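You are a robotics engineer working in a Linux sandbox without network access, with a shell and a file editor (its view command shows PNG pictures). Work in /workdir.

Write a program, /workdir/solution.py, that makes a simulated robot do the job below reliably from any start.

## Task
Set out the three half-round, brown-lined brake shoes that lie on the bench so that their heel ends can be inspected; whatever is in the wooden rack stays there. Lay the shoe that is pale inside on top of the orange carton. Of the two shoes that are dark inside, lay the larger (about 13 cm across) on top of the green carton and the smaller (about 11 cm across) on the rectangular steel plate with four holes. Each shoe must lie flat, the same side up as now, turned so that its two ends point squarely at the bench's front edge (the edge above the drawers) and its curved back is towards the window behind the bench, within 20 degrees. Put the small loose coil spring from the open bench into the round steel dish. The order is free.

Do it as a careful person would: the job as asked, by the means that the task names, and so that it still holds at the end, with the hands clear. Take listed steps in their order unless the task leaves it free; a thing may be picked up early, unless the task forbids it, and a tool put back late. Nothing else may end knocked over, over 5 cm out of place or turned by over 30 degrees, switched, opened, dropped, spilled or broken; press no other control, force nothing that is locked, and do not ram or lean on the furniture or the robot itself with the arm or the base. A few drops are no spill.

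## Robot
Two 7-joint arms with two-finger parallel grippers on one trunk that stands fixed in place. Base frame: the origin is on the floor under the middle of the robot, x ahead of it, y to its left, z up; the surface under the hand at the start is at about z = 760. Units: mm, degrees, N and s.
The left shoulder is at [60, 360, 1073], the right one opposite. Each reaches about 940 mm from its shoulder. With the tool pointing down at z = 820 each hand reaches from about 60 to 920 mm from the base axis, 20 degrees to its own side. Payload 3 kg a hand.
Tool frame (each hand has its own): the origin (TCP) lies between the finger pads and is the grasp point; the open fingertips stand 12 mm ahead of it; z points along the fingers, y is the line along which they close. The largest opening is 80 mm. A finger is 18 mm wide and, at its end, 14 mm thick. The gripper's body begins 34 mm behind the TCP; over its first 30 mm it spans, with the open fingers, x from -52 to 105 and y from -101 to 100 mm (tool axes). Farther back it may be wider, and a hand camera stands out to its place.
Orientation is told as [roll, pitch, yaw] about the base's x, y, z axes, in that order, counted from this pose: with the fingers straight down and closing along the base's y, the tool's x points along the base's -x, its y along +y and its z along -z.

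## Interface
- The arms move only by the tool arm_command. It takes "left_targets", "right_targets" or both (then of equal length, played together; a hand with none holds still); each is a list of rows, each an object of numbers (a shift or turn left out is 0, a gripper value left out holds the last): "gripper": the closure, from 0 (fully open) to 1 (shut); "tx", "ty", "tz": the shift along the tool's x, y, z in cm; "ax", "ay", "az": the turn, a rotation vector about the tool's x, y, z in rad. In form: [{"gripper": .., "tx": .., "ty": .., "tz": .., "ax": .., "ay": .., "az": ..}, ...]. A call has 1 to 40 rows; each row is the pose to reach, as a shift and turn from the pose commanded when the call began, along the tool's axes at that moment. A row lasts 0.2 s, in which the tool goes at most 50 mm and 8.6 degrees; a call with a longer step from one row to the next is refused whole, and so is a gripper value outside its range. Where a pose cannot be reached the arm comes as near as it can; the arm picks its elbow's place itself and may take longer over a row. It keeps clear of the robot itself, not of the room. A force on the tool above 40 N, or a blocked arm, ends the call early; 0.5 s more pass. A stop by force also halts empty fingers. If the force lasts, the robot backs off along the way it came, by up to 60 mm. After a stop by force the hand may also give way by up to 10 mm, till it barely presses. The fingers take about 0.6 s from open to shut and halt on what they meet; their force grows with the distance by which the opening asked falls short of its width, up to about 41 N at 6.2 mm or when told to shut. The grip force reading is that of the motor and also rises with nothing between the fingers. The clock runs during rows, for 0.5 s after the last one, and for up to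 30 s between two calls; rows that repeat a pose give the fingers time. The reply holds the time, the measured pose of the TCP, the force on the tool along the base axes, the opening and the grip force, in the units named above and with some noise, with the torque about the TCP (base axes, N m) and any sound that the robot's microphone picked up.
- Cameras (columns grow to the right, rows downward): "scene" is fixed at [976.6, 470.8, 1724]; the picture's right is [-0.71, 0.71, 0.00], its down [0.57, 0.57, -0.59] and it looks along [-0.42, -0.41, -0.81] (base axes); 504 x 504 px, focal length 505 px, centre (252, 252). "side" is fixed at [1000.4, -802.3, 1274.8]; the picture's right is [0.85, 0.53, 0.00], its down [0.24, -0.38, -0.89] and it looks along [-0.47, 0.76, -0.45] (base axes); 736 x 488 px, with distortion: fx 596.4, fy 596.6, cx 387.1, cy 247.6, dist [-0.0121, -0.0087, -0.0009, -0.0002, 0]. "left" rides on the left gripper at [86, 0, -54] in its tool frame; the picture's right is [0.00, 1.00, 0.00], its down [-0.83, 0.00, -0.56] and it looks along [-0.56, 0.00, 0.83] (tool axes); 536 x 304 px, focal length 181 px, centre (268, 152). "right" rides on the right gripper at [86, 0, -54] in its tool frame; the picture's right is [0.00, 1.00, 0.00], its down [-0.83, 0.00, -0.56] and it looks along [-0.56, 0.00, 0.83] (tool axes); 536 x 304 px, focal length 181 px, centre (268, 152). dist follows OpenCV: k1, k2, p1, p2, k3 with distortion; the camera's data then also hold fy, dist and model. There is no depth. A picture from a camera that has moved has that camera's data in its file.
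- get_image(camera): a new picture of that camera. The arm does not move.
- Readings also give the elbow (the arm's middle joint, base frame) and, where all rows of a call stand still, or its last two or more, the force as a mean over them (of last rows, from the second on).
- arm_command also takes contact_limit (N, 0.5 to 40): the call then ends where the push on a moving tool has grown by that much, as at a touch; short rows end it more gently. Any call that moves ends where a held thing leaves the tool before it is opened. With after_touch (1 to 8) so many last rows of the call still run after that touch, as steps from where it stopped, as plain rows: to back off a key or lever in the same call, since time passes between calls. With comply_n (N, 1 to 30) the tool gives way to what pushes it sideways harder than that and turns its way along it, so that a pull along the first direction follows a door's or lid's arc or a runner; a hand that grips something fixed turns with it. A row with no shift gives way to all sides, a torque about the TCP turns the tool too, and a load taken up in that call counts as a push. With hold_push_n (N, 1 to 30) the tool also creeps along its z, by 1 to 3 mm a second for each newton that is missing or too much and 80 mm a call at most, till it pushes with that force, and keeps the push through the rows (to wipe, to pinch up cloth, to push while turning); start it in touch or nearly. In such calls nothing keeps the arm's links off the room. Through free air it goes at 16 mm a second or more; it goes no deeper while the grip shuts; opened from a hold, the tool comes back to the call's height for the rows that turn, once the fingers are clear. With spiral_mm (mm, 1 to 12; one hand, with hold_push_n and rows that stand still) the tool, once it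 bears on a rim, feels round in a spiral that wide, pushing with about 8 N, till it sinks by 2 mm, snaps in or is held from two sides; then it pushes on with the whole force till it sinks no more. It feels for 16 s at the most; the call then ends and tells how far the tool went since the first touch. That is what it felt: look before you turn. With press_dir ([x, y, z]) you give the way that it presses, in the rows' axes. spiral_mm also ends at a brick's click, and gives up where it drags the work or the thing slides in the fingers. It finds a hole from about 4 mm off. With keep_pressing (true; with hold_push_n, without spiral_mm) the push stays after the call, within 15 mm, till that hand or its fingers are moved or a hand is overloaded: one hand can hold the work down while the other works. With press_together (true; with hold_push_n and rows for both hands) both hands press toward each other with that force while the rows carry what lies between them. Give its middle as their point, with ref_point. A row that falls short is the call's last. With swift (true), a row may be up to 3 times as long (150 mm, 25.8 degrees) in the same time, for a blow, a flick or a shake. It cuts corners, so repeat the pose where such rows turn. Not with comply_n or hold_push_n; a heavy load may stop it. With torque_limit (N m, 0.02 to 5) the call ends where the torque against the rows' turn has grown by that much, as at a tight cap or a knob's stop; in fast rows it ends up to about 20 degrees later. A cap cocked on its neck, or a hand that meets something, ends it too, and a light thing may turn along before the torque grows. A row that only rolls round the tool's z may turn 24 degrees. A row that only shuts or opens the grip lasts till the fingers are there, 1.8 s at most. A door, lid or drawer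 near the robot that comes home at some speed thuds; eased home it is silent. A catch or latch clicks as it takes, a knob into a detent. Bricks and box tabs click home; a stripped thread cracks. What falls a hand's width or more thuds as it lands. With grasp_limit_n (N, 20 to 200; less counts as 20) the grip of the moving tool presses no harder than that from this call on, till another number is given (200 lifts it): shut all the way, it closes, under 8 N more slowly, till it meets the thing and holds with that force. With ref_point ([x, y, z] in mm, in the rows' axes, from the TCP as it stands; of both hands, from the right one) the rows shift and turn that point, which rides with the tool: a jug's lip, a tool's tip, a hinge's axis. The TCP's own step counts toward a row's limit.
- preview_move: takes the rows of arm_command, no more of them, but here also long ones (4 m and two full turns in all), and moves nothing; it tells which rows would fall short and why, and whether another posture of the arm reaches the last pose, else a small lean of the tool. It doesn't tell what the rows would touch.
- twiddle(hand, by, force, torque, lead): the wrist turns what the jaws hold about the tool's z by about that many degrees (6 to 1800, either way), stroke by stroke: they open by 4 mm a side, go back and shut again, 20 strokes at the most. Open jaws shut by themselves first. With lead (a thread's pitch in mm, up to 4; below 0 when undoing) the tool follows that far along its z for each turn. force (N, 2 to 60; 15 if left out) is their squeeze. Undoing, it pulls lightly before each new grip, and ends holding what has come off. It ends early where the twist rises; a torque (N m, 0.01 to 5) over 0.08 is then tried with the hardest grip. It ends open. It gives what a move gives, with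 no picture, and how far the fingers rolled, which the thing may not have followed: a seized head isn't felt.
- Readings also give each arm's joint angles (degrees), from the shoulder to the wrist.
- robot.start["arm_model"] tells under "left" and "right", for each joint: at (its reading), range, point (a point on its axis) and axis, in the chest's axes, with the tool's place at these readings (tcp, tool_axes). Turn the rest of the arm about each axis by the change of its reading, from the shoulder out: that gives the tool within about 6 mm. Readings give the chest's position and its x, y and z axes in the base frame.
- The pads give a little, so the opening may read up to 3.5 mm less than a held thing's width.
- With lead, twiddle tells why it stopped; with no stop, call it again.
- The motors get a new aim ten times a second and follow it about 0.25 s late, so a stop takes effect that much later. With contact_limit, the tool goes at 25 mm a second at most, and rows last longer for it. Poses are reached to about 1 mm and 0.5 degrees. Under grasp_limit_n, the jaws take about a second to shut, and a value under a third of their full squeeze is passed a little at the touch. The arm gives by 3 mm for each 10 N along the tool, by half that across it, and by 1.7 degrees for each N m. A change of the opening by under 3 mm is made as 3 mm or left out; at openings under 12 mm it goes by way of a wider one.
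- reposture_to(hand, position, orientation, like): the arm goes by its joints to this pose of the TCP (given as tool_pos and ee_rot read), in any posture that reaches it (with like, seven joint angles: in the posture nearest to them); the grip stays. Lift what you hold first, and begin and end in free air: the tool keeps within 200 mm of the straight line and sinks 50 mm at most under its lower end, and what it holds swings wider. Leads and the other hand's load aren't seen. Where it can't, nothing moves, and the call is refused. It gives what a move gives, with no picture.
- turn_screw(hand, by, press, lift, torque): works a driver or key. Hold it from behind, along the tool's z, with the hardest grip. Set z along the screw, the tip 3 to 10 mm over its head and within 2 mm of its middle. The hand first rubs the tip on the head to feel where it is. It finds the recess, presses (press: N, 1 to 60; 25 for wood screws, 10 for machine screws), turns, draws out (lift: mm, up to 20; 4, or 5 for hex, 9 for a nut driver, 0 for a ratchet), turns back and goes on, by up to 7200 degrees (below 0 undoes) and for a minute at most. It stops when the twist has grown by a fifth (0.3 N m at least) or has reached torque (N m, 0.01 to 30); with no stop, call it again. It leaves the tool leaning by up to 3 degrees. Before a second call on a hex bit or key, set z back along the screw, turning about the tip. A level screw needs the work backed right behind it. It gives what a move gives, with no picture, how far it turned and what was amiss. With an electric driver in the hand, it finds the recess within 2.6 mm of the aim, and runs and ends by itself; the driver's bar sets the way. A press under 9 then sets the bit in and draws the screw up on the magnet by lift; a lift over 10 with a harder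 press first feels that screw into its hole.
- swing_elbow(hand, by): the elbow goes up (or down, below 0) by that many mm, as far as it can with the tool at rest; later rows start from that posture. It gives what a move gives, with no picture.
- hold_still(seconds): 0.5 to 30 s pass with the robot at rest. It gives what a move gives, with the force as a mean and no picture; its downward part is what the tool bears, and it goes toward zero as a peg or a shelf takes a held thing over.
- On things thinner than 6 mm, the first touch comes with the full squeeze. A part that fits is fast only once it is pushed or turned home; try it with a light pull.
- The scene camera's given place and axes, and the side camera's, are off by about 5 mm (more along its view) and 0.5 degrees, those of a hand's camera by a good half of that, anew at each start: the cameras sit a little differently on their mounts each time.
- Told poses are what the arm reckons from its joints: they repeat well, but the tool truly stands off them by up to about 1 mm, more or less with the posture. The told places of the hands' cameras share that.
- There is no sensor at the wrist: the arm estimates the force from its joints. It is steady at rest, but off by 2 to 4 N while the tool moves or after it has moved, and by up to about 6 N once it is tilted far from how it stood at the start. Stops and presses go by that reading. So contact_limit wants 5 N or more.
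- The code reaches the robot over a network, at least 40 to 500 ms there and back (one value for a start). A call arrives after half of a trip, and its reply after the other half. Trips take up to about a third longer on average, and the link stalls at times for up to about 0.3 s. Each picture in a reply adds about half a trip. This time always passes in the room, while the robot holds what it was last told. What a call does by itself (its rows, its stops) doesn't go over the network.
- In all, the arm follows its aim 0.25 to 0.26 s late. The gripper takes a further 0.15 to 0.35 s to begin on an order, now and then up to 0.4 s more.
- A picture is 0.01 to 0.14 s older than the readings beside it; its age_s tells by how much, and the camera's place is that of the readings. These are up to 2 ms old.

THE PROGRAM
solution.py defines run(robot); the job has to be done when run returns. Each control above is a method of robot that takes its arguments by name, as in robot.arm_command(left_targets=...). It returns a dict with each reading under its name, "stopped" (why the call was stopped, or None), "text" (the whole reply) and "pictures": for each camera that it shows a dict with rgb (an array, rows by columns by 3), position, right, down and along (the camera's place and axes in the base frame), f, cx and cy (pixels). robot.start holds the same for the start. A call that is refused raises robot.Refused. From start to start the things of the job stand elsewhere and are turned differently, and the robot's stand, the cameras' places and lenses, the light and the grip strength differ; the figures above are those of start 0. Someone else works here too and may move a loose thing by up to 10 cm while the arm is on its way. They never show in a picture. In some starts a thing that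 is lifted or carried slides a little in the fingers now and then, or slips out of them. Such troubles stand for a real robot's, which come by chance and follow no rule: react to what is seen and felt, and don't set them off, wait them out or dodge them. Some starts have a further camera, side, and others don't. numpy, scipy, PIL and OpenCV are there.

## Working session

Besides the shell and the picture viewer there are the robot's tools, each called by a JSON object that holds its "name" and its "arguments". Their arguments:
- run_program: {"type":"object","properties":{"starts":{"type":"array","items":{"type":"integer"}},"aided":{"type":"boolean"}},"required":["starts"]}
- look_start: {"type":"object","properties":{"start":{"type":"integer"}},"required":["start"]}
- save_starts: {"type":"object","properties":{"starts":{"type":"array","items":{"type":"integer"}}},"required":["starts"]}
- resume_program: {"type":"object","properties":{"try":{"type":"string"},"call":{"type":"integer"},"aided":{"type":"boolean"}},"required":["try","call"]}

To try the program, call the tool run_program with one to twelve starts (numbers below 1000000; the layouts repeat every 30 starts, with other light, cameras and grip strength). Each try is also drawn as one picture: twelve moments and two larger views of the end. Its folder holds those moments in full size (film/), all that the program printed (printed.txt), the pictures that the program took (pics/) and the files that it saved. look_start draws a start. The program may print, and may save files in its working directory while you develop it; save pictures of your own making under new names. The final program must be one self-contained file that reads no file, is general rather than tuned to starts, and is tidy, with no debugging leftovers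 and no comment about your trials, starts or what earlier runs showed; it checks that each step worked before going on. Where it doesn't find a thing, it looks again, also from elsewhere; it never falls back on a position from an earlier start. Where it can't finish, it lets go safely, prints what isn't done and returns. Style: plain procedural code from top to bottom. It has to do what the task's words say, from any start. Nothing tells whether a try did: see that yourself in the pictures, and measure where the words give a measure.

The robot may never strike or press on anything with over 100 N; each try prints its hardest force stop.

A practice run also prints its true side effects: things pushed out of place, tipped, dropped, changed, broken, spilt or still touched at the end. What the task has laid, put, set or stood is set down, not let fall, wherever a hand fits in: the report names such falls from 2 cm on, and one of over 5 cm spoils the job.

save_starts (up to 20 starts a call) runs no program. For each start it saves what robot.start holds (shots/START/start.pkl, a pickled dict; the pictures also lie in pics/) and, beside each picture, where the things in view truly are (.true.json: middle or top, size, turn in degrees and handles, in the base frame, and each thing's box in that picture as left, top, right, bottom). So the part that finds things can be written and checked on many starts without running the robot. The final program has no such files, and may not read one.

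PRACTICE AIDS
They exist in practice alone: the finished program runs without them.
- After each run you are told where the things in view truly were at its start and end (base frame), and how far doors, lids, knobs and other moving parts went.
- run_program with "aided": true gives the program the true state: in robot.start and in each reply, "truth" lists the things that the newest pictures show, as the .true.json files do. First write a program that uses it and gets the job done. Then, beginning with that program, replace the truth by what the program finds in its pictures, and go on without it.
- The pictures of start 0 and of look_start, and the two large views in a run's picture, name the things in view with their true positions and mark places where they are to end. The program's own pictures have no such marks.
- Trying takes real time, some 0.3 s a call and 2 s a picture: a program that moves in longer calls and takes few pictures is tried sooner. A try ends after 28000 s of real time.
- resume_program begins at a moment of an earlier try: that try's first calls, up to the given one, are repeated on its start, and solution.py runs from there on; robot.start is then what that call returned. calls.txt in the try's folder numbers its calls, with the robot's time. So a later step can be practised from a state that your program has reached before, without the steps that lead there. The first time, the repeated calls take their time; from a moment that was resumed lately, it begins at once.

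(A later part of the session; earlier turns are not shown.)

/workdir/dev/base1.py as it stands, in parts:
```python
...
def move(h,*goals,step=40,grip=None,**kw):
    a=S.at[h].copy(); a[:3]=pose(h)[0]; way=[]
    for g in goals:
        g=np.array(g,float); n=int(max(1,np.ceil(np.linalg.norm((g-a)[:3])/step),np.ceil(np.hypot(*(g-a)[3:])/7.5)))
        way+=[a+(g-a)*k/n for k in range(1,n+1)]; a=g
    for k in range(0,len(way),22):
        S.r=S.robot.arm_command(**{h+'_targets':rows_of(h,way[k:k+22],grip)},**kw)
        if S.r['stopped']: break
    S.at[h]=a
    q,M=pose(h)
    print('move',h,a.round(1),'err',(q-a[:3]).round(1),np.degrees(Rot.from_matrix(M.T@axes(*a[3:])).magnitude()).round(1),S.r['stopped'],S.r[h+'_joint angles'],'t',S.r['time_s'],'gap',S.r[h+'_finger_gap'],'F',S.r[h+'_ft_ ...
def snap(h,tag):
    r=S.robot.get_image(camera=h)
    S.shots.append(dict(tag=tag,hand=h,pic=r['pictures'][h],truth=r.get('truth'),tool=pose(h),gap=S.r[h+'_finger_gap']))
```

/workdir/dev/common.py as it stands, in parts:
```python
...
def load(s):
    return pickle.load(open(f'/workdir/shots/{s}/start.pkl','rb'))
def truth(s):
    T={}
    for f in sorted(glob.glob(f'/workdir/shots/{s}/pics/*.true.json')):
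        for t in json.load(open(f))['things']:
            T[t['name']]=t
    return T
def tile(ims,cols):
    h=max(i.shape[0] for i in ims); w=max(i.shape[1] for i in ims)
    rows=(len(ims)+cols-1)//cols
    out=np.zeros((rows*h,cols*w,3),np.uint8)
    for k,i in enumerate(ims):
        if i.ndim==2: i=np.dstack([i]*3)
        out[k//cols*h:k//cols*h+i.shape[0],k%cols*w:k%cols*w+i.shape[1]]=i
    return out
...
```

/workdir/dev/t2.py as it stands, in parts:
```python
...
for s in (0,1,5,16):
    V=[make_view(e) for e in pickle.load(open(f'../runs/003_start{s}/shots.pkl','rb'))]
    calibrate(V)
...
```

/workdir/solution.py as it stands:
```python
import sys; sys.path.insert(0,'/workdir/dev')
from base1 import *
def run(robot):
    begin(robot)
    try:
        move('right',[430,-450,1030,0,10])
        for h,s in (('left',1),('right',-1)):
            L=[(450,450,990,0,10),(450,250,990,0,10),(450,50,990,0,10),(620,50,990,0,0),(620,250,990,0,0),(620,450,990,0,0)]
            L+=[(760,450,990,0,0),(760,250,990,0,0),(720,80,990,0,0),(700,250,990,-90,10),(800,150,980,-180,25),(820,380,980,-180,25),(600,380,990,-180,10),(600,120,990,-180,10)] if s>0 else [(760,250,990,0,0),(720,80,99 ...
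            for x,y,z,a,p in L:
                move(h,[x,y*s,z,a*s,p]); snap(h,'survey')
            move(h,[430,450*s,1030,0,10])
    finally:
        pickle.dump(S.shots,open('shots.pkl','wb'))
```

View /workdir/dev/a.png

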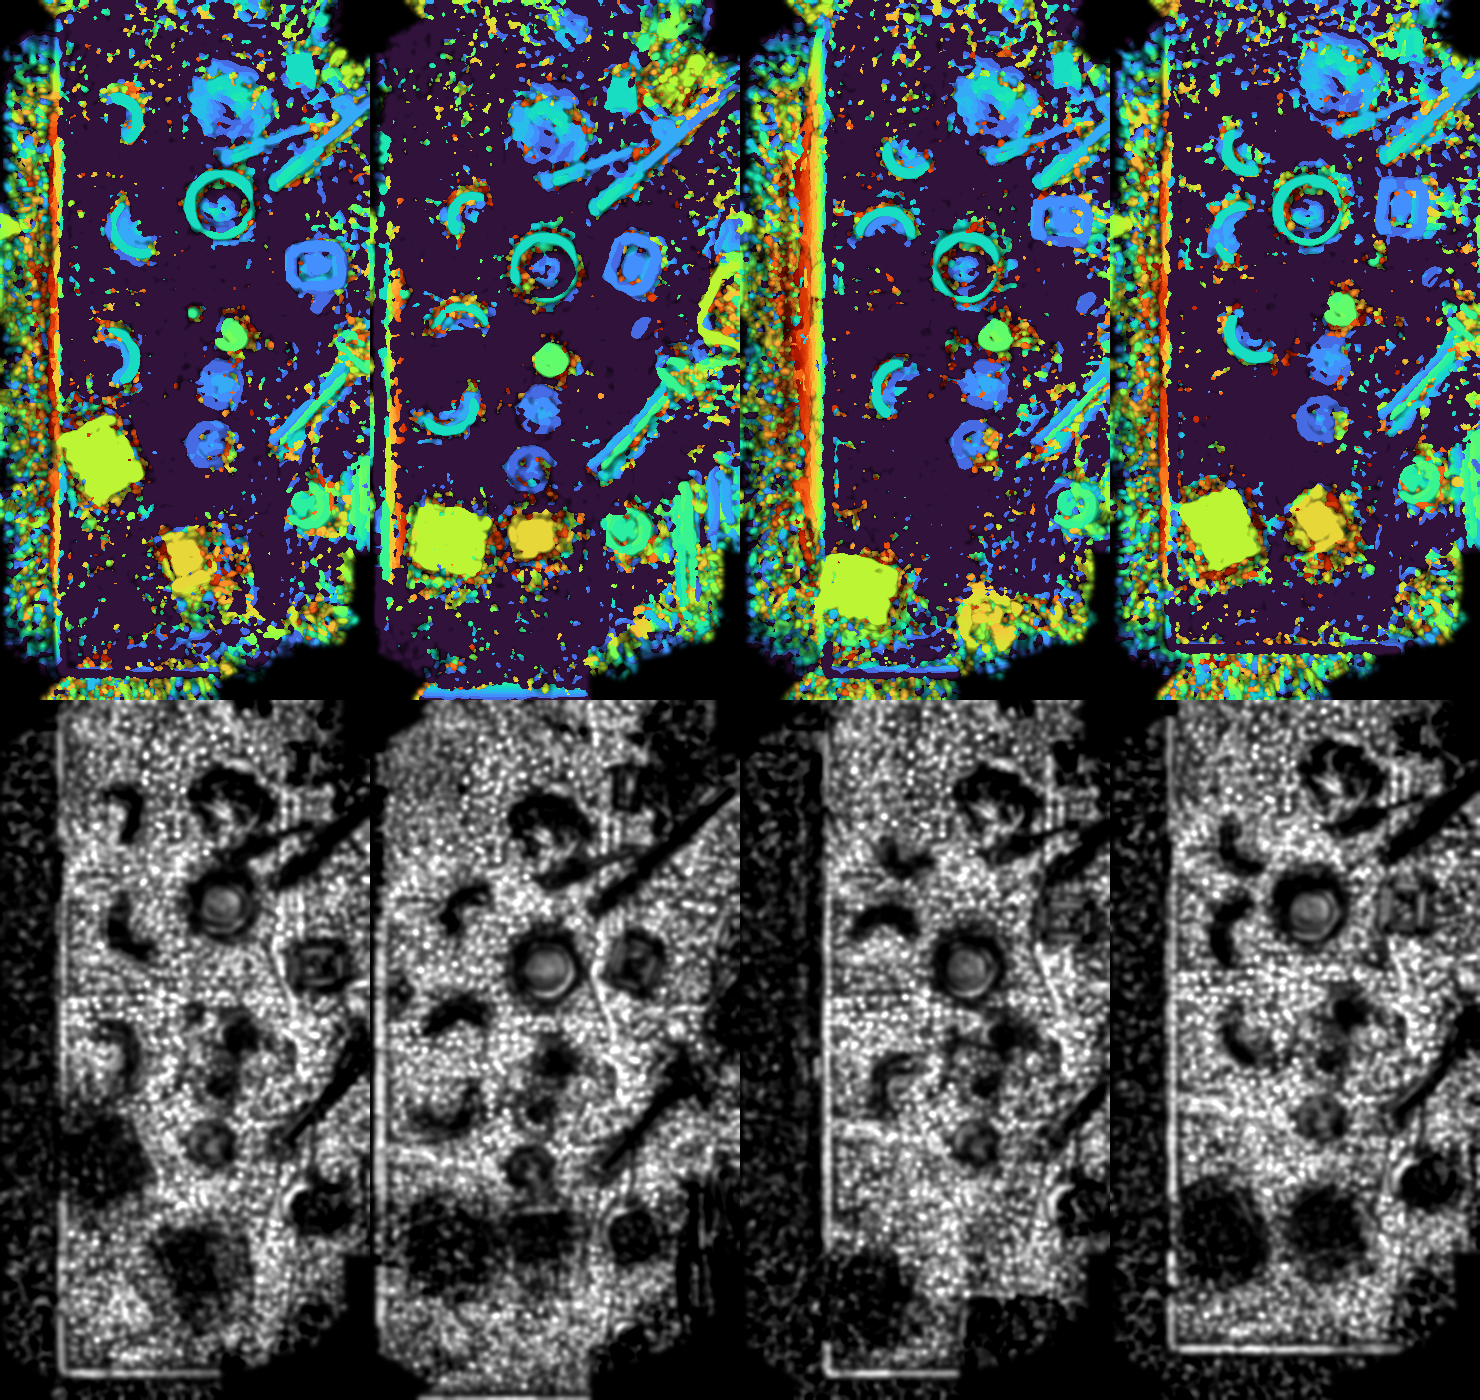

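```bash
cd /workdir/dev; cat > motion.py <<'E'
import itertools
from types import SimpleNamespace

import cv2
import numpy as np
from scipy import ndimage
from scipy.optimize import least_squares
from scipy.spatial.transform import Rotation

BENCH = 760.0
SIDE = {"left": 1, "right": -1}
MAP_ORIGIN, MAP_SIZE, MAP_STEP = np.array([260.0, -720.0]), (390, 700), 2.0
RADIUS = {"pale shoe": 59.0, "large dark shoe": 59.0, "small dark shoe": 48.5, "spring": 10.5, "dish": 62.0}
SIDES = {"orange carton": (140.0, 120.0), "green carton": (100.0, 90.0), "plate": (100.0, 80.0)}
HEIGHT = {"pale shoe": 25.0, "large dark shoe": 25.0, "small dark shoe": 25.0, "spring": 34.0,
          "orange carton": 70.0, "green carton": 90.0, "plate": 8.0, "dish": 26.0}
TARGET = {"spring": "dish", "large dark shoe": "green carton", "pale shoe": "orange carton", "small dark shoe": "plate"}
DISH_FLOOR = 3.0
SHOE_ARC, SHOE_WALL = 81.0, 21.0
OPENING = 44.0


def wrap(angle, middle=0.0):
    return (angle - middle + 180.0) % 360.0 - 180.0 + middle


def turn(xy, angle):
    c, s = np.cos(np.radians(angle)), np.sin(np.radians(angle))
    return np.stack([c * xy[..., 0] - s * xy[..., 1], s * xy[..., 0] + c * xy[..., 1]], -1)


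def polar(radius, angle):
    return np.stack([radius * np.cos(np.radians(angle)), radius * np.sin(np.radians(angle))], -1)


def lattice(*ranges):
    return np.array(list(itertools.product(*ranges)), float)


def tool_axes(poses):
    poses = np.asarray(poses, float)
    angles = np.stack([0 * poses[..., 3], poses[..., 4], poses[..., 3]], -1)
    return Rotation.from_euler("xyz", angles, degrees=True).as_matrix() * [-1, 1, -1]


def to_base(poses, place):
    """Tool poses given in the frame of a thing at place (x, y, z, yaw), in the base frame."""
    out = np.array(poses, float)
    out[..., :2] = turn(out[..., :2], place[3]) + place[:2]
    out[..., 2:4] += place[2:4]
    return out


def to_thing(pose, place):
    out = np.array(pose, float)
    out[:2] = turn(out[:2] - place[:2], -place[3])
    out[2:4] -= place[2:4]
    return out


def shoulder(job, hand):
    return np.array(job.model[hand]["point"][1]) + job.chest


def unwind(job, hand, poses):
    """The same poses, with the yaw counted the way that the wrist can turn there."""
    poses = np.array(poses, float)
    away = poses[..., :2] - shoulder(job, hand)[:2]
    poses[..., 3] = wrap(poses[..., 3], np.degrees(np.arctan2(away[..., 1], away[..., 0])) - 45 * SIDE[hand])
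    return poses


def strain(job, hand, poses):
    """How awkward each pose is for the arm with its elbow up: 0 is easy, inf is out of reach."""
    arm = {key: np.array(value, float) for key, value in job.model[hand].items()}
    away = poses[:, :2] - shoulder(job, hand)[:2]
    bearing = np.degrees(np.arctan2(away[:, 1], away[:, 0]))
    q = np.tile([0.0, 30, 0, 105, 0, 50, 0], (len(poses), 1))
    q[:, 0], q[:, 6] = -SIDE[hand] * bearing, SIDE[hand] * (poses[:, 3] - bearing)
    wanted, free = tool_axes(poses), [0, 1, 3, 4, 5, 6]
    for _ in range(25):
        frame, shift, lines = Rotation.identity(len(poses)), np.zeros((len(poses), 3)), []
        for j in range(7):
            axis, point = frame.apply(arm["axis"][j]), frame.apply(arm["point"][j]) + shift
            step = Rotation.from_rotvec(axis * np.radians(q[:, j:j + 1] - arm["at"][j]))
            frame, shift = step * frame, step.apply(shift - point) + point
            lines.append((axis, point))
        tcp = frame.apply(arm["tcp"]) + shift
        twist = Rotation.from_matrix(wanted @ arm["tool_axes"]) * frame.inv()
        error = np.hstack([poses[:, :3] - job.chest - tcp, 200 * twist.as_rotvec()])
        J = np.stack([np.hstack([np.cross(lines[j][0], tcp - lines[j][1]), 200 * lines[j][0]]) for j in free], 2)
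        change = np.linalg.solve(J.mT @ J + 200 * np.eye(6), J.mT @ error[..., None])[..., 0]
        q[:, free] += np.clip(np.degrees(change), -20, 20)
    slack = np.minimum(q - arm["range"][:, 0], arm["range"][:, 1] - q).min(1)
    cost = (np.clip(25 - slack, 0, None) / 10 + np.clip(62 - q[:, 3], 0, None) / 8
            + np.clip(15 - q[:, 5], 0, None) / 8 + np.clip(abs(q[:, 4]) - 45, 0, None) / 15)
    unfit = (np.linalg.norm(error, axis=1) > 3) | (slack < 5) | (q[:, 3] < 42) | (SIDE[hand] * poses[:, 1] < -270)
    return np.where(unfit, np.inf, cost)


def hand_points(opening):
    """Points on the underside of the fingers, the gripper's body and its camera, in the tool frame."""
    parts = [lattice((-9, 0, 9), side * (opening / 2 + np.array([0, 0.5, 1]) * thick), (z,))
             for side in (1, -1) for z, thick in ((12, 14), (-4, 17), (-20, 24))]
    parts.append(lattice((-33, -11, 11, 33), np.linspace(-102, 102, 11), (-34,)))
    parts.append(lattice((-52, 60, 82, 105), (-24, 0, 24), (-34,)))
    parts.append(lattice((-45, 0, 45), (-45, 0, 45), (-90,)))
    return np.vstack(parts)


def footprint(kind):
    """The outline of a thing, in its own frame."""
    if kind in SIDES:
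        return np.array([[1, 1], [-1, 1], [-1, -1], [1, -1]]) * SIDES[kind] / 2
    if "shoe" in kind:
        angles = np.linspace(-SHOE_ARC, SHOE_ARC, 13)
        return np.vstack([polar(RADIUS[kind], angles), polar(RADIUS[kind] - SHOE_WALL, angles[::-1])])
    return polar(RADIUS[kind], np.arange(0, 360, 15))


def stamp(kind, place, margin=0.0):
    corners = (turn(footprint(kind), place[3]) + place[:2] - MAP_ORIGIN) / MAP_STEP
    mask = cv2.fillPoly(np.zeros(MAP_SIZE[::-1], np.uint8), [np.round(corners * 16).astype(np.int32)], 1, shift=4)
    return grow(mask, margin) > 0


def grow(heights, margin):
    width = 2 * int(round(margin / MAP_STEP)) + 1
    return cv2.dilate(heights, cv2.getStructuringElement(cv2.MORPH_ELLIPSE, (width, width)))


def relief(job, without=()):
    """Heights over the bench: the measured clutter and the things of the job where they are now."""
    heights = job.clutter.copy()
    for kind, place in job.places.items():
        if kind not in without:
            mask = stamp(kind, place)
            heights[mask] = np.maximum(heights[mask], place[2] + HEIGHT[kind] - BENCH)
    return heights


def intrusion(heights, poses, points):
    """How far each point, carried by the tool at each pose, lies under the relief."""
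    world = poses[:, None, :3] + points @ tool_axes(poses).mT
    cell = np.clip(np.round((world[..., :2] - MAP_ORIGIN) / MAP_STEP), 0, np.array(MAP_SIZE) - 1).astype(int)
    return BENCH + heights[cell[..., 1], cell[..., 0]] - world[..., 2]


def crowding(heights, poses, points):
    """How near the points come to anything at each pose: 0 is well clear, from 5 on they may touch."""
    cost = np.zeros(len(poses))
    above = np.clip(-points[:, 2], 0, 30) / 30
    for margin, weight in ((1, 6.0), (6, 2.0), (12, 0.8), (22, 0.3)):
        depth = intrusion(grow(heights, margin), poses, points) + above * margin * 0.7
        cost += weight * np.clip(depth.max(1) / 4, 0, 1) * (1 + np.clip(depth, 0, 10).sum(1) / 100)
    return cost


def grasps(kind):
    """Tool poses that hold the thing, in its own frame, and how little each is liked."""
    leans = (0, -8, 10, 18, 25, 32)
    if kind == "spring":
        yaw, lean = lattice(range(0, 360, 20), leans).T
        return np.column_stack([0 * yaw, 0 * yaw, 22 + 0 * yaw, yaw, lean]), abs(lean) / 15
    along, flip, lean = lattice(np.arange(-4, 5) * 17.8, (-90, 90), leans).T
    height = 2.5 + 12 * np.cos(np.radians(lean)) + 9 * np.sin(np.radians(abs(lean)))
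    poses = np.column_stack([polar(RADIUS[kind] - SHOE_WALL / 2, along), height, along + flip, lean])
    return poses, abs(lean) / 15 + (along / 60) ** 2


def load_points(kind, hold):
    """Points on the underside of a thing that is held at hold, in the tool frame."""
    outline = footprint(kind)
    return (np.column_stack([outline, np.zeros(len(outline))]) - hold[:3]) @ tool_axes(hold)


def goals(job, kind):
    """Places on its target where the thing may be laid, and how little each is liked."""
    x, y, z, _ = job.places[TARGET[kind]]
    if kind == "spring":
        return [(np.array([x - back, y, z + DISH_FLOOR, yaw]), back / 12) for back in (0, 15) for yaw in range(0, 360, 20)]
    middle = np.array([RADIUS[kind] * 0.56, 0])
    top = z + HEIGHT[TARGET[kind]]
    return [(np.array([*([x, y] - turn(middle + [back, 0], job.heading + skew)), top, job.heading + skew]), abs(skew) / 4 + back / 5)
            for back in (0, 8) for skew in (0, -6, 6)]


def pose_costs(job, hand, heights, poses):
    poses = unwind(job, hand, poses)
    return strain(job, hand, poses) + crowding(heights, poses, hand_points(OPENING))


def best_move(job, kind, start, ends):
    """The cheapest way to take the thing from start to one of the ends: cost, hand, hold, end."""
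    holds, dislike = grasps(kind)
    heights = relief(job, without=[kind])
    best = (np.inf, None, None, None)
    for hand in SIDE:
        first = dislike + pose_costs(job, hand, heights, to_base(holds, start))
        usable = np.flatnonzero(np.isfinite(first))
        if len(usable):
            second = pose_costs(job, hand, heights, np.vstack([to_base(holds[usable], end) for end, _ in ends]))
            total = second.reshape(len(ends), -1) + first[usable] + np.array([[extra] for _, extra in ends])
            e, g = np.unravel_index(total.argmin(), total.shape)
            if total[e, g] < best[0]:
                best = (total[e, g], hand, holds[usable[g]], ends[e][0])
    return best


def free_spots(job, kind):
    """A few places on the bare bench, within reach of both hands, to set the thing down on the way."""
    room = ndimage.distance_transform_edt((relief(job, without=[kind]) < 3) & job.bare) * MAP_STEP
    x, y = np.meshgrid(*[MAP_ORIGIN[k] + MAP_STEP * np.arange(MAP_SIZE[k]) for k in (0, 1)])
    target = job.places[TARGET[kind]]
    merit = np.minimum(room, 95) - 0.06 * np.hypot(x - 570, y - np.clip(target[1], -40, 250))
    merit[room < RADIUS[kind] + 8] = -np.inf
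    spots = []
    while len(spots) < 3 and np.isfinite(merit.max()):
        at = np.unravel_index(merit.argmax(), merit.shape)
        middle = np.array([x[at], y[at]]) - polar(RADIUS[kind] * 0.4, job.heading)
        spots.append(np.array([*middle, BENCH, job.heading]))
        merit[np.hypot(x - x[at], y - y[at]) < 90] = -np.inf
    return spots


def plan(job, kind):
    """The next move of a thing: hand, hold, where it ends, and whether that is its target."""
    start, ends = job.places[kind], goals(job, kind)
    best = (*best_move(job, kind, start, ends), True)
    if best[0] > 4:
        for spot in free_spots(job, kind):
            first = best_move(job, kind, start, [(spot, 0)])
            cost = first[0] + best_move(job, kind, spot, ends)[0] + 3
            if cost < best[0]:
                best = (cost, *first[1:], False)
    return best


def tool_pose(job, hand):
    angles = job.reply[hand + "_ee_rot"]
    return np.array(job.reply[hand + "_tool_pos"]), Rotation.from_euler("xyz", angles, degrees=True).as_matrix() * [-1, 1, -1]


def pose_now(job, hand):
    position, axes = tool_pose(job, hand)
    yaw = np.degrees(np.arctan2(-axes[0, 1], axes[1, 1]))
    return np.array([*position, wrap(yaw, job.yaw[hand]), np.degrees(np.arctan2(axes[2, 0], -axes[2, 2]))])


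def send(job, hand, way, opening=None, **limits):
    """Plays the poses as rows. Returns why the arm stopped early, or None."""
    for first in range(0, len(way), 40):
        part = np.array(way[first:first + 40], float)
        position, axes = tool_pose(job, hand)
        steps = np.hstack([(part[:, :3] - position) @ axes / 10, Rotation.from_matrix(axes.T @ tool_axes(part)).as_rotvec()])
        rows = [dict(zip(("tx", "ty", "tz", "ax", "ay", "az"), map(float, step))) for step in steps]
        if opening is not None:
            rows = [dict(row, gripper=1 - opening / 80) for row in rows]
        job.reply = job.robot.arm_command(**{hand + "_targets": rows}, **limits)
        job.yaw[hand] = part[np.linalg.norm(np.hstack([part[:, :3] - tool_pose(job, hand)[0], (tool_axes(part) - tool_pose(job, hand)[1]).reshape(-1, 9) * 100]), axis=1).argmin(), 3]
        if job.reply["stopped"]:
            return job.reply["stopped"]
    return None


def line(start, end, step):
    count = max(1, np.ceil(np.linalg.norm((end - start)[:3]) / step), np.ceil(np.hypot(*(end - start)[3:]) / min(7.5, step / 4)))
    return list(np.linspace(start, end, int(count) + 1)[1:])


def travel(job, hand, goal, load=None, opening=None):
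    """Goes to a pose, rising as far as the relief asks. load: the kind and the hold of what is carried."""
    start, goal = pose_now(job, hand), unwind(job, hand, goal)
    points = hand_points(80 if load is None else 20)
    if load is not None:
        points = np.vstack([points, load_points(*load)])
    part = np.linspace(0, 1, len(line(start, goal, 10)) + 1)
    path = start + part[:, None] * (goal - start)
    outward = np.diff([np.linalg.norm(p[:2] - shoulder(job, hand)[:2]) for p in (start, goal)])[0]
    path[:, 3:] = start[3:] + (part ** (0.6 if outward > 150 else 1.6 if outward < -150 else 1))[:, None] * (goal - start)[3:]
    heights = grow(relief(job, without=[load[0]] if load else []), 16)
    lift = np.clip(intrusion(heights, path, points).max(1) + (22 if load else 14), 0, None)
    floor = path[:, 2] + lift
    run = np.r_[0, np.cumsum(np.linalg.norm(np.diff(path[:, [0, 1, 3]], axis=0) * [1, 1, 2], axis=1))]
    path[:, 2] = (floor - 0.7 * np.clip(abs(run[:, None] - run) - 30, 0, None)).max(1)
    path = np.vstack([start, path, goal])
    pace = np.maximum(np.linalg.norm(np.diff(path[:, :3], axis=0), axis=1) / (30 if load else 42), np.hypot(*np.diff(path[:, 3:], axis=0).T) / 7.5)
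    clock = np.r_[0, np.cumsum(pace + 1e-6)]
    ticks = np.r_[np.linspace(0, clock[1], int(np.ceil(clock[1])) + 1)[1:],
                  np.linspace(clock[1], clock[-2], int(np.ceil(clock[-2] - clock[1])) + 1)[1:],
                  np.linspace(clock[-2], clock[-1], int(np.ceil(clock[-1] - clock[-2])) + 1)[1:]]
    way = np.column_stack([np.interp(ticks, clock, column) for column in path.T])
    return send(job, hand, way, opening)


def raised(pose, by):
    return pose + [0, 0, by, 0, 0]


def look_pose(point, yaw, lean, distance):
    """The tool pose whose camera has the point a little above the middle of its picture."""
    offset = np.array([86, 0, -54]) + distance * np.array([-0.47, 0, 0.883])
    return np.array([*(point - tool_axes([0, 0, 0, yaw, lean]) @ offset), yaw, lean])


def park_pose(hand):
    return np.array([400.0, 500 * SIDE[hand], 1060, 0, 0])


def survey_poses(hand):
    if hand == "right":
        return [(450, -470, 1100, 0, 10), (450, -200, 1100, 0, 10), (620, -80, 1100, 0, 0), (640, -330, 1100, 0, 0), (640, -580, 1100, 0, 0),
                (720, -470, 1100, 80, 10), (780, -600, 1100, 160, 25), (820, -400, 1100, 175, 25), (790, -200, 1100, 180, 25),
                (600, -150, 1100, 180, 10), (580, -460, 1100, 165, 10), (520, -330, 1100, 90, 10)]
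    return [(430, 450, 960, 0, 12), (430, 240, 960, 0, 12), (430, 20, 960, 0, 12), (580, 0, 960, 0, 0), (580, 230, 960, 0, 0), (580, 460, 960, 0, 0),
            (750, 440, 960, 0, 0), (750, 250, 960, 0, 0), (720, 60, 960, 0, 0), (760, 200, 960, -100, 12),
            (800, 100, 950, -180, 25), (830, 340, 950, -170, 25), (660, 440, 960, -160, 12), (660, 220, 960, -180, 12), (640, 0, 960, -180, 12),
            (500, 100, 960, -180, 12), (500, 340, 960, -160, 12)]
E
cat > aided.py <<'E'
import pickle, traceback
NAMES={'large aluminium brake shoe':'pale shoe','oily iron brake shoe':'large dark shoe','small iron brake shoe':'small dark shoe','clutch spring':'spring','brake shoes carton':'orange carton','piston kit carton':'green carton','sump plate':'plate','steel parts dish':'dish'}
LOG=open('log.txt','w')
def log(*a): print(*[np.round(x,1) if isinstance(x,(np.ndarray,float)) else x for x in a],file=LOG,flush=True)
def true_place(t):
    k=NAMES[t['name']]; c=np.array(t['centre'][:2]); yaw=t['yaw']
    if 'shoe' in k: yaw+=90; c=c-polar(RADIUS[k]*0.56,yaw)
    return np.array([*c,t['foot_top_z'][0],wrap(yaw)])
def note(job,tr,tag):
    for t in tr or []:
        job.truth[t['name']]=t
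        if t['name'] in NAMES:
            k=NAMES[t['name']]; p=true_place(t)
            if k in job.places and k!=job.held and (np.linalg.norm((p-job.places[k])[:3])>2.5 or abs(wrap(p[3]-job.places[k][3]))>3): log('  CHANGED',tag,k,job.places[k],'->',p,'tilt',t['tilt'],'t',job.reply['time_s'])
            job.places[k]=p
def snap(job,hand,tag,kind=None):
    r=job.robot.get_image(camera=hand)
    job.shots.append(dict(tag=tag,kind=kind,hand=hand,pic=r['pictures'][hand],truth=r.get('truth'),tool=tool_pose(job,hand),gap=job.reply[hand+'_finger_gap']))
    note(job,r['truth'],tag)
def st(job,hand,tag,goal,why):
    e=pose_now(job,hand)-unwind(job,hand,goal)
    log(' ',tag,'t',job.reply['time_s'],'err',e,'gap',job.reply[hand+'_finger_gap'],job.reply[hand+'_gripper_force'],'F',job.reply[hand+'_ft_force'],'q',np.round(job.reply[hand+'_joint angles']).astype(int),why or '')
    note(job,job.reply.get('truth'),tag)
def inhand(job,hand,kind,tag):
    t=[t for t in job.truth.values() if NAMES.get(t['name'])==kind][0]
    log('  inhand',tag,to_thing(pose_now(job,hand),job.places[kind]),'tilt',t['tilt'],t['foot_top_z'])
def move_thing(job,kind):
    for attempt in range(6):
        cost,hand,hold,end,final=plan(job,kind)
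        log('PLAN',kind,float(cost),hand,hold,end,final)
        other='left' if hand=='right' else 'right'
        if np.linalg.norm(pose_now(job,other)[:3]-park_pose(other)[:3])>20: travel(job,other,park_pose(other))
        p0=job.places[kind].copy(); pick=unwind(job,hand,to_base(hold,p0))
        mid=np.array([*(p0[:2]+polar(RADIUS[kind]*0.56*('shoe' in kind),p0[3])),p0[2]+20])
        g=look_pose(mid,pick[3],pick[4],175); st(job,hand,'look',g,travel(job,hand,g,opening=80)); snap(job,hand,'look',kind)
        g=raised(pick,42); st(job,hand,'hover',g,travel(job,hand,g,opening=OPENING)); snap(job,hand,'hover',kind)
        if np.linalg.norm(job.places[kind]-p0)>3: continue
        st(job,hand,'down',pick,send(job,hand,line(pose_now(job,hand),pick,5),contact_limit=8)); snap(job,hand,'down',kind)
        if np.linalg.norm(job.places[kind]-p0)>4:
            send(job,hand,line(pose_now(job,hand),g,20)); continue
        st(job,hand,'shut',pick,send(job,hand,[pick],opening=0)); snap(job,hand,'shut',kind); inhand(job,hand,kind,'shut')
        job.held=kind
        g=raised(pick,25); why=send(job,hand,line(pose_now(job,hand),g,12)); st(job,hand,'lift',g,why); snap(job,hand,'lift',kind); inhand(job,hand,kind,'lift')
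        t0=job.places[TARGET[kind]].copy()
        for k in range(3):
            if why or job.reply[hand+'_finger_gap']<8: break
            put=unwind(job,hand,to_base(hold,end))
            g=raised(put,60); why=travel(job,hand,g,load=(kind,hold)); st(job,hand,'carry',g,why); snap(job,hand,'carry',kind); inhand(job,hand,kind,'carry')
            if why: break
            g=raised(put,25); why=send(job,hand,line(pose_now(job,hand),g,18)); st(job,hand,'over',g,why); snap(job,hand,'over',kind); inhand(job,hand,kind,'over')
            if not final or np.linalg.norm(job.places[TARGET[kind]]-t0)<3: break
            end=end+np.r_[(job.places[TARGET[kind]]-t0)[:2],0,0]; t0=job.places[TARGET[kind]].copy()
        if why or job.reply[hand+'_finger_gap']<8:
            log('LOST',job.reply['text'][:300].replace('\n',' | ')); job.held=None
            g=raised(pose_now(job,hand),60); send(job,hand,line(pose_now(job,hand),g,30),opening=80); snap(job,hand,'lost',kind)
            t=[t for t in job.truth.values() if NAMES.get(t['name'])==kind][0]; log('  lies',t)
            if t['tilt']>20: return
            continue
        now=pose_now(job,hand)
        why=send(job,hand,line(now,raised(put,5),5)+line(raised(put,5),raised(put,-5),1.5),contact_limit=6); st(job,hand,'set',put,why); inhand(job,hand,kind,'set')
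        job.held=None
        now=pose_now(job,hand); send(job,hand,[now],opening=OPENING)
        g=raised(now,45); st(job,hand,'up',g,send(job,hand,line(now,g,15))); snap(job,hand,'up',kind)
        mid=np.array([*(end[:2]+polar(RADIUS[kind]*0.56*('shoe' in kind),end[3])),end[2]+20])
        g=look_pose(mid,put[3],put[4],175); st(job,hand,'check',g,travel(job,hand,g,opening=80)); snap(job,hand,'check',kind)
        log('  result',job.places[kind]-end)
        if final: return
def run(robot):
    job=SimpleNamespace(robot=robot,reply=robot.start,model=robot.start['arm_model'],chest=np.array(robot.start['chest position']),yaw={'left':0.,'right':0.},heading=0.,places={},truth={},shots=[],held=None)
    try:
        note(job,robot.start['truth'],'start')
        job.clutter=np.zeros(MAP_SIZE[::-1],np.float32)
        travel(job,'left',park_pose('left'))
        for hand in ('right','left'):
            for p in survey_poses(hand):
                p=np.array(p,float); why=send(job,hand,line(pose_now(job,hand),p,42))
                if why or np.linalg.norm(pose_now(job,hand)-p)>4: st(job,hand,'survey',p,why)
                snap(job,hand,'survey')
            travel(job,hand,park_pose(hand))
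        o=np.array(job.truth['thrust plate']['centre'][:2])-[700,-190]
        X,Y=np.meshgrid(*[MAP_ORIGIN[k]+MAP_STEP*np.arange(MAP_SIZE[k])-o[k] for k in (0,1)])
        job.bare=(X>400)&(Y>-650)&(X<950)&(Y<550)
        job.clutter[np.hypot((X-900)/38,(Y+545)/62)<1]=285
        for n,t in job.truth.items():
            if n not in NAMES and 'size' in t and 'spray' not in n:
                u=turn(np.dstack([X+o[0]-t['centre'][0],Y+o[1]-t['centre'][1]]),-t['yaw'])/t['size'][:2]*2
                m=np.linalg.norm(u,axis=2)<1 if abs(t['size'][0]-t['size'][1])<4 else abs(u).max(2)<1
                job.clutter[m]=np.maximum(job.clutter[m],t['foot_top_z'][1]-760)
        job.clutter[np.hypot(X-736,Y-497)<70]=30
        for kind in TARGET: move_thing(job,kind)
        for hand in SIDE: travel(job,hand,park_pose(hand))
    except Exception: log(traceback.format_exc()); print('CRASH')
    finally: pickle.dump(job.shots,open('shots.pkl','wb'))
E
cat > t3.py <<'E'
from common import *; import time
exec(open('motion.py').read()); exec(open('aided.py').read().replace("open('log.txt','w')","None"))
for s in range(20):
    S=load(s); job=SimpleNamespace(reply=S,model=S['arm_model'],chest=np.array(S['chest position']),heading=0.,places={},truth={},held=None)
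    note(job,list(truth(s).values()),''); job.clutter=np.zeros(MAP_SIZE[::-1],np.float32)
    o=np.array(job.truth['thrust plate']['centre'][:2])-[700,-190]
    X,Y=np.meshgrid(*[MAP_ORIGIN[k]+MAP_STEP*np.arange(MAP_SIZE[k])-o[k] for k in (0,1)])
    job.bare=(X>400)&(Y>-650)&(X<950)&(Y<550)
    for x,y,r,h in ((740,30,27,45),(720,-70,39,8),(700,-190,40,6),(890,-310,40,40),(736,497,70,30)): job.clutter[np.hypot(X-x,Y-y)<r]=h
    job.clutter[np.hypot((X-900)/38,(Y+545)/62)<1]=285
    t=time.time(); out=[]
    for k in TARGET:
        for n in range(3):
            c,hand,hold,end,final=plan(job,k)
            if hand is None: out.append('NONE'); break
            out.append(f"{k[:2]} {c:.1f}{hand[0]} a{np.degrees(np.arctan2(hold[1],hold[0])):.0f} l{hold[4]:.0f}{'' if final else ' via'}"); job.places[k]=end
            if final: break
    print(s,' | '.join(out),round(time.time()-t,1))
    if s==0:
        for h in SIDE: print(strain(job,h,np.array(survey_poses(h),float)).round(1))
E
python3 t3.py
```

```text
0 sp 25.8l a0 l0 | la 0.0r a0 l0 | pa 0.1r a18 l0 | sm 9.5l a71 l18 9.7
[0.  0.  0.  0.  0.  0.  0.  0.  0.  0.  0.  0.  0.  0.  0.  0.  0.5]
[0. 0. 0. 0. 0. 0. 0. 0. 0. 0. 0. 0.]
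1 sp 25.7r a0 l0 | la 0.2r a18 l0 | pa 0.8r a0 l0 | sm 0.9l a-36 l-8 8.3
2 sp 25.5l a0 l0 | la 0.1r a18 l0 | pa 1.7r a0 l0 | sm 1.0l a-36 l-8 8.0
3 sp 25.5l a0 l0 | la 0.1r a18 l0 | pa 0.0r a0 l0 | sm 0.0l a0 l0 5.2
4 sp 26.0l a0 l0 | la 0.0r a0 l0 | pa 1.1r a36 l10 | sm 0.0l a0 l0 5.7
5 sp 25.8l a0 l0 | la 0.4r a-36 l0 | pa 0.8r a53 l0 | sm 5.0l a-71 l32 10.2
6 sp 27.5l a0 l25 | la 0.0r a0 l0 | pa 0.0r a0 l0 | sm 0.7l a0 l0 7.0
7 sp 26.0l a0 l-8 | la 0.0r a0 l0 | pa 0.6r a-18 l-8 | sm 1.4l a0 l10 8.1
8 sp 25.8l a0 l0 | la 0.4r a-36 l0 | pa 0.8r a18 l10 | sm 3.6l a-71 l18 7.8
9 sp 26.8l a0 l18 | la 0.1r a18 l0 | pa 0.4r a36 l0 | sm 0.0l a0 l0 5.2
10 sp 26.4l a0 l-8 | la 0.6r a18 l-8 | pa 2.8r a18 l25 | sm 1.5l a53 l0 6.8
11 sp 25.5l a0 l0 | la 1.9r a-36 l18 | pa 0.0l a0 l0 | sm 0.0l a0 l0 6.0
12 sp 28.3l a0 l32 | la 0.4r a-36 l0 | pa 0.1l a-18 l0 | sm 0.0l a0 l0 6.9
13 sp 26.9l a0 l18 | la 0.1r a18 l0 | pa 0.4r a-36 l0 | sm 0.5l a0 l0 5.1
14 sp 26.1l a0 l-8 | la 0.4r a-36 l0 | pa 0.1r a18 l0 | sm 0.4r a36 l0 7.2
15 sp 25.5l a0 l0 | la 0.0r a0 l0 | pa 0.0r a0 l0 | sm 0.0l a0 l0 6.3
16 sp 25.5l a0 l0 | la 0.0r a0 l0 | pa 0.0r a0 l0 | sm 1.9l a71 l-8 5.5
17 sp 25.5l a0 l0 | la 0.0r a0 l0 | pa 0.0r a0 l0 | sm 0.8l a-18 l10 6.7
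18 sp 25.5l a0 l0 | la 0.1r a-18 l0 | pa 1.3r a53 l0 | sm 0.0l a0 l0 9.3
19 sp 25.5l a0 l0 | la 1.8r a53 l10 | pa 1.3r a53 l-8 | sm 4.0l a71 l18 7.7
```

```bash
cd /workdir/dev; python3 - <<'E'
s=open('motion.py').read()
s=s.replace("""            mask = stamp(kind, place)
            heights[mask] = np.maximum(heights[mask], place[2] + HEIGHT[kind] - BENCH)
""","""            mask = stamp(kind, place)
            if kind == "dish":
                mask &= ~stamp(kind, place, scale=0.8)
            heights[mask] = np.maximum(heights[mask], place[2] + HEIGHT[kind] - BENCH)
""")
s=s.replace("""def stamp(kind, place, margin=0.0):
    corners = (turn(footprint(kind), place[3])""","""def stamp(kind, place, margin=0.0, scale=1.0):
    corners = (turn(footprint(kind) * scale, place[3])""")
open('motion.py','w').write(s)
E
python3 t3.py | cut -c1-28 | paste - - - - ; cat motion.py aided.py > ../solution.py
```

```text
0 sp 1.0l a0 l0 | la 0.0r a0	[0.  0.  0.  0.  0.  0.  0. 	[0. 0. 0. 0. 0. 0. 0. 0. 0. 	1 sp 0.9r a0 l0 | la 0.2r a1
2 sp 0.7l a0 l0 | la 0.1r a1	3 sp 0.6l a0 l0 | la 0.1r a1	4 sp 1.1l a0 l0 | la 0.0r a0	5 sp 1.0l a0 l0 | la 0.4r a-
6 sp 3.3l a0 l25 | la 0.0r a	7 sp 1.2l a0 l-8 | la 0.0r a	8 sp 1.0l a0 l0 | la 0.4r a-	9 sp 2.2l a0 l10 | la 0.1r a
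10 sp 1.6l a0 l-8 | la 0.6r 	11 sp 0.6l a0 l0 | la 1.9r a	12 sp 4.9l a0 l25 | la 0.4r 	13 sp 2.1l a0 l18 | la 0.1r 
14 sp 1.2l a0 l-8 | la 0.4r 	15 sp 0.6l a0 l0 | la 0.0r a	16 sp 0.6l a0 l0 | la 0.0r a	17 sp 0.6l a0 l0 | la 0.0r a
18 sp 0.6l a0 l0 | la 0.1r a	19 sp 0.6l a0 l0 | la 1.8r a		
```

{"name": "run_program", "arguments": {"starts": [0,3,5], "aided": true}}

```text
start 0: the program ran to its end; ended at 256 s after 149 calls; force stops 0; side effects: none; picture: runs/004_start0/film.png
truly, at the start (base frame, mm): large aluminium brake shoe middle [533.0, 230.0, 772.0], turned 119.0 degrees; brake shoes carton middle [478.0, -219.0, 795.0], turned 117.0 degrees; oily iron brake shoe middle [525.0, -7.0, 772.0], turned -71.0 degrees; piston kit carton middle [652.0, -413.0, 805.0], turned 110.0 degrees; small iron brake shoe middle [536.0, 469.0, 772.0], turned -69.0 degrees; sump plate middle [909.0, 167.0, 764.0], turned -178.0 degrees; clutch spring middle [663.0, 74.0, 777.0], turned 171.0 degrees; steel parts dish middle [720.0, 290.0, 773.0], turned -90.0 degrees; thrust plate middle [700.0, -190.0, 763.0], turned -90.0 degrees; drive sprocket middle [720.0, -70.0, 764.0], turned -90.0 degrees; piston middle [740.0, 30.0, 782.0], turned -90.0 degrees; grease tin middle [890.0, -310.0, 780.0], turned -90.0 degrees; short black screwdriver middle [819.0, 414.0, 771.0], turned 21.0 degrees
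truly, at the end (base frame, mm): large aluminium brake shoe middle [477.0, -219.0, 842.0], turned -89.0 degrees; brake shoes carton middle [478.0, -219.0, 795.0], turned 117.0 degrees; oily iron brake shoe middle [651.0, -413.0, 862.0], turned -90.0 degrees; piston kit carton middle [652.0, -413.0, 805.0], turned 110.0 degrees; small iron brake shoe middle [916.0, 168.0, 780.0], turned -82.0 degrees; sump plate middle [909.0, 167.0, 764.0], turned -178.0 degrees; clutch spring middle [720.0, 290.0, 781.0], turned 19.0 degrees; steel parts dish middle [720.0, 290.0, 773.0], turned -90.0 degrees; alternator pulley middle [397.0, 866.0, 878.0], turned to -0.0 degrees (shut 0.0, open 360.0); alternator middle [408.0, 870.0, 812.0], turned -68.0 degrees; dark oily rag middle [736.0, 497.0, 770.0], its own corners [[699.0, 543.0, 769.0], [712.0, 454.0, 760.0], [821.0, 444.0, 760.0], [801.0, 538.0, 760.0]], 56% lying open
truly, parts that move: alternator pulley turns from 0 (shut) to 360 (open) degrees: -0 at the start, -0 to -0 on the way, -0 at the end; degreaser spray bottle trigger turns from 0 (shut) to 20 (open) degrees: -0 at the start, -0 to -0 on the way, -0 at the end; carton flap turns from 0 (shut) to 150 (open) degrees: -0 at the start, -0 to -0 on the way, -0 at the end

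start 3: the program ran to its end; ended at 188 s after 145 calls; force stops 0; side effects: none; picture: runs/004_start3/film.png
truly, at the start (base frame, mm): large aluminium brake shoe middle [612.0, 131.0, 772.0], turned 27.0 degrees; brake shoes carton middle [577.0, -432.0, 795.0], turned 96.0 degrees; oily iron brake shoe middle [640.0, -18.0, 772.0], turned 83.0 degrees; piston kit carton middle [682.0, -239.0, 805.0], turned 1.0 degrees; small iron brake shoe middle [644.0, 396.0, 772.0], turned 35.0 degrees; sump plate middle [773.0, 125.0, 764.0], turned -16.0 degrees; clutch spring middle [644.0, 319.0, 777.0], turned -73.0 degrees; steel parts dish middle [820.0, 290.0, 773.0], turned -90.0 degrees; dark oily rag middle [836.0, 497.0, 770.0], its own corners [[799.0, 543.0, 769.0], [812.0, 454.0, 760.0], [921.0, 444.0, 760.0], [901.0, 538.0, 760.0]], 56% lying open; thrust plate middle [800.0, -190.0, 763.0], turned -90.0 degrees; short black screwdriver middle [919.0, 414.0, 771.0], turned 21.0 degrees; drive sprocket middle [820.0, -70.0, 764.0], turned -90.0 degrees
truly, at the end (base frame, mm): large aluminium brake shoe middle [576.0, -432.0, 842.0], turned -90.0 degrees; brake shoes carton middle [577.0, -432.0, 795.0], turned 96.0 degrees; oily iron brake shoe middle [683.0, -242.0, 862.0], turned -86.0 degrees; piston kit carton middle [682.0, -239.0, 805.0], turned 1.0 degrees; small iron brake shoe middle [771.0, 125.0, 780.0], turned -90.0 degrees; sump plate middle [773.0, 125.0, 764.0], turned -16.0 degrees; clutch spring middle [820.0, 290.0, 781.0], turned 1.0 degrees; steel parts dish middle [820.0, 290.0, 773.0], turned -90.0 degrees; alternator pulley middle [497.0, 866.0, 878.0], turned to -0.0 degrees (shut 0.0, open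 360.0)
truly, parts that move: alternator pulley turns from 0 (shut) to 360 (open) degrees: -0 at the start, -0 to -0 on the way, -0 at the end; degreaser spray bottle trigger turns from 0 (shut) to 20 (open) degrees: -0 at the start, -0 to -0 on the way, -0 at the end; carton flap turns from 0 (shut) to 150 (open) degrees: -0 at the start, -0 to -0 on the way, -0 at the end; right cupboard door turns from 0 (shut) to 100 (open) degrees: 0 at the start, 0 to 0 on the way, 0 at the end; top drawer slides from 0 (shut) to 340 (open) mm: 0 at the start, 0 to 0 on the way, 0 at the end

start 5: the program ran to its end; ended at 204 s after 145 calls; force stops 0; side effects: none; picture: runs/004_start5/film.png
truly, at the start (base frame, mm): large aluminium brake shoe middle [570.0, 250.0, 772.0], turned 1.0 degrees; brake shoes carton middle [513.0, -485.0, 795.0], turned 166.0 degrees; oily iron brake shoe middle [574.0, -73.0, 772.0], turned 69.0 degrees; piston kit carton middle [775.0, -531.0, 805.0], turned 177.0 degrees; small iron brake shoe middle [604.0, 374.0, 772.0], turned 151.0 degrees; sump plate middle [924.0, 257.0, 764.0], turned 176.0 degrees; clutch spring middle [697.0, 17.0, 777.0], turned -16.0 degrees; steel parts dish middle [731.0, 163.0, 773.0], turned 51.0 degrees; thrust plate middle [750.0, -190.0, 763.0], turned -90.0 degrees; piston middle [790.0, 30.0, 782.0], turned -90.0 degrees; drive sprocket middle [770.0, -70.0, 764.0], turned -90.0 degrees
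truly, at the end (base frame, mm): large aluminium brake shoe middle [511.0, -485.0, 842.0], turned -93.0 degrees; brake shoes carton middle [513.0, -485.0, 795.0], turned 166.0 degrees; oily iron brake shoe middle [772.0, -533.0, 862.0], turned -87.0 degrees; piston kit carton middle [775.0, -531.0, 805.0], turned 177.0 degrees; small iron brake shoe middle [933.0, 256.0, 780.0], turned -103.0 degrees; sump plate middle [924.0, 257.0, 764.0], turned 176.0 degrees; clutch spring middle [731.0, 163.0, 781.0], turned 20.0 degrees; steel parts dish middle [731.0, 163.0, 773.0], turned 51.0 degrees
truly, parts that move: degreaser spray bottle trigger turns from 0 (shut) to 20 (open) degrees: -0 at the start, -0 to -0 on the way, -0 at the end; carton flap turns from 0 (shut) to 150 (open) degrees: -0 at the start, -0 to -0 on the way, -0 at the end; top drawer slides from 0 (shut) to 340 (open) mm: 0 at the start, 0 to 0 on the way, 0 at the end; right cupboard door turns from 0 (shut) to 100 (open) degrees: 0 at the start, 0 to 0 on the way, 0 at the end
```

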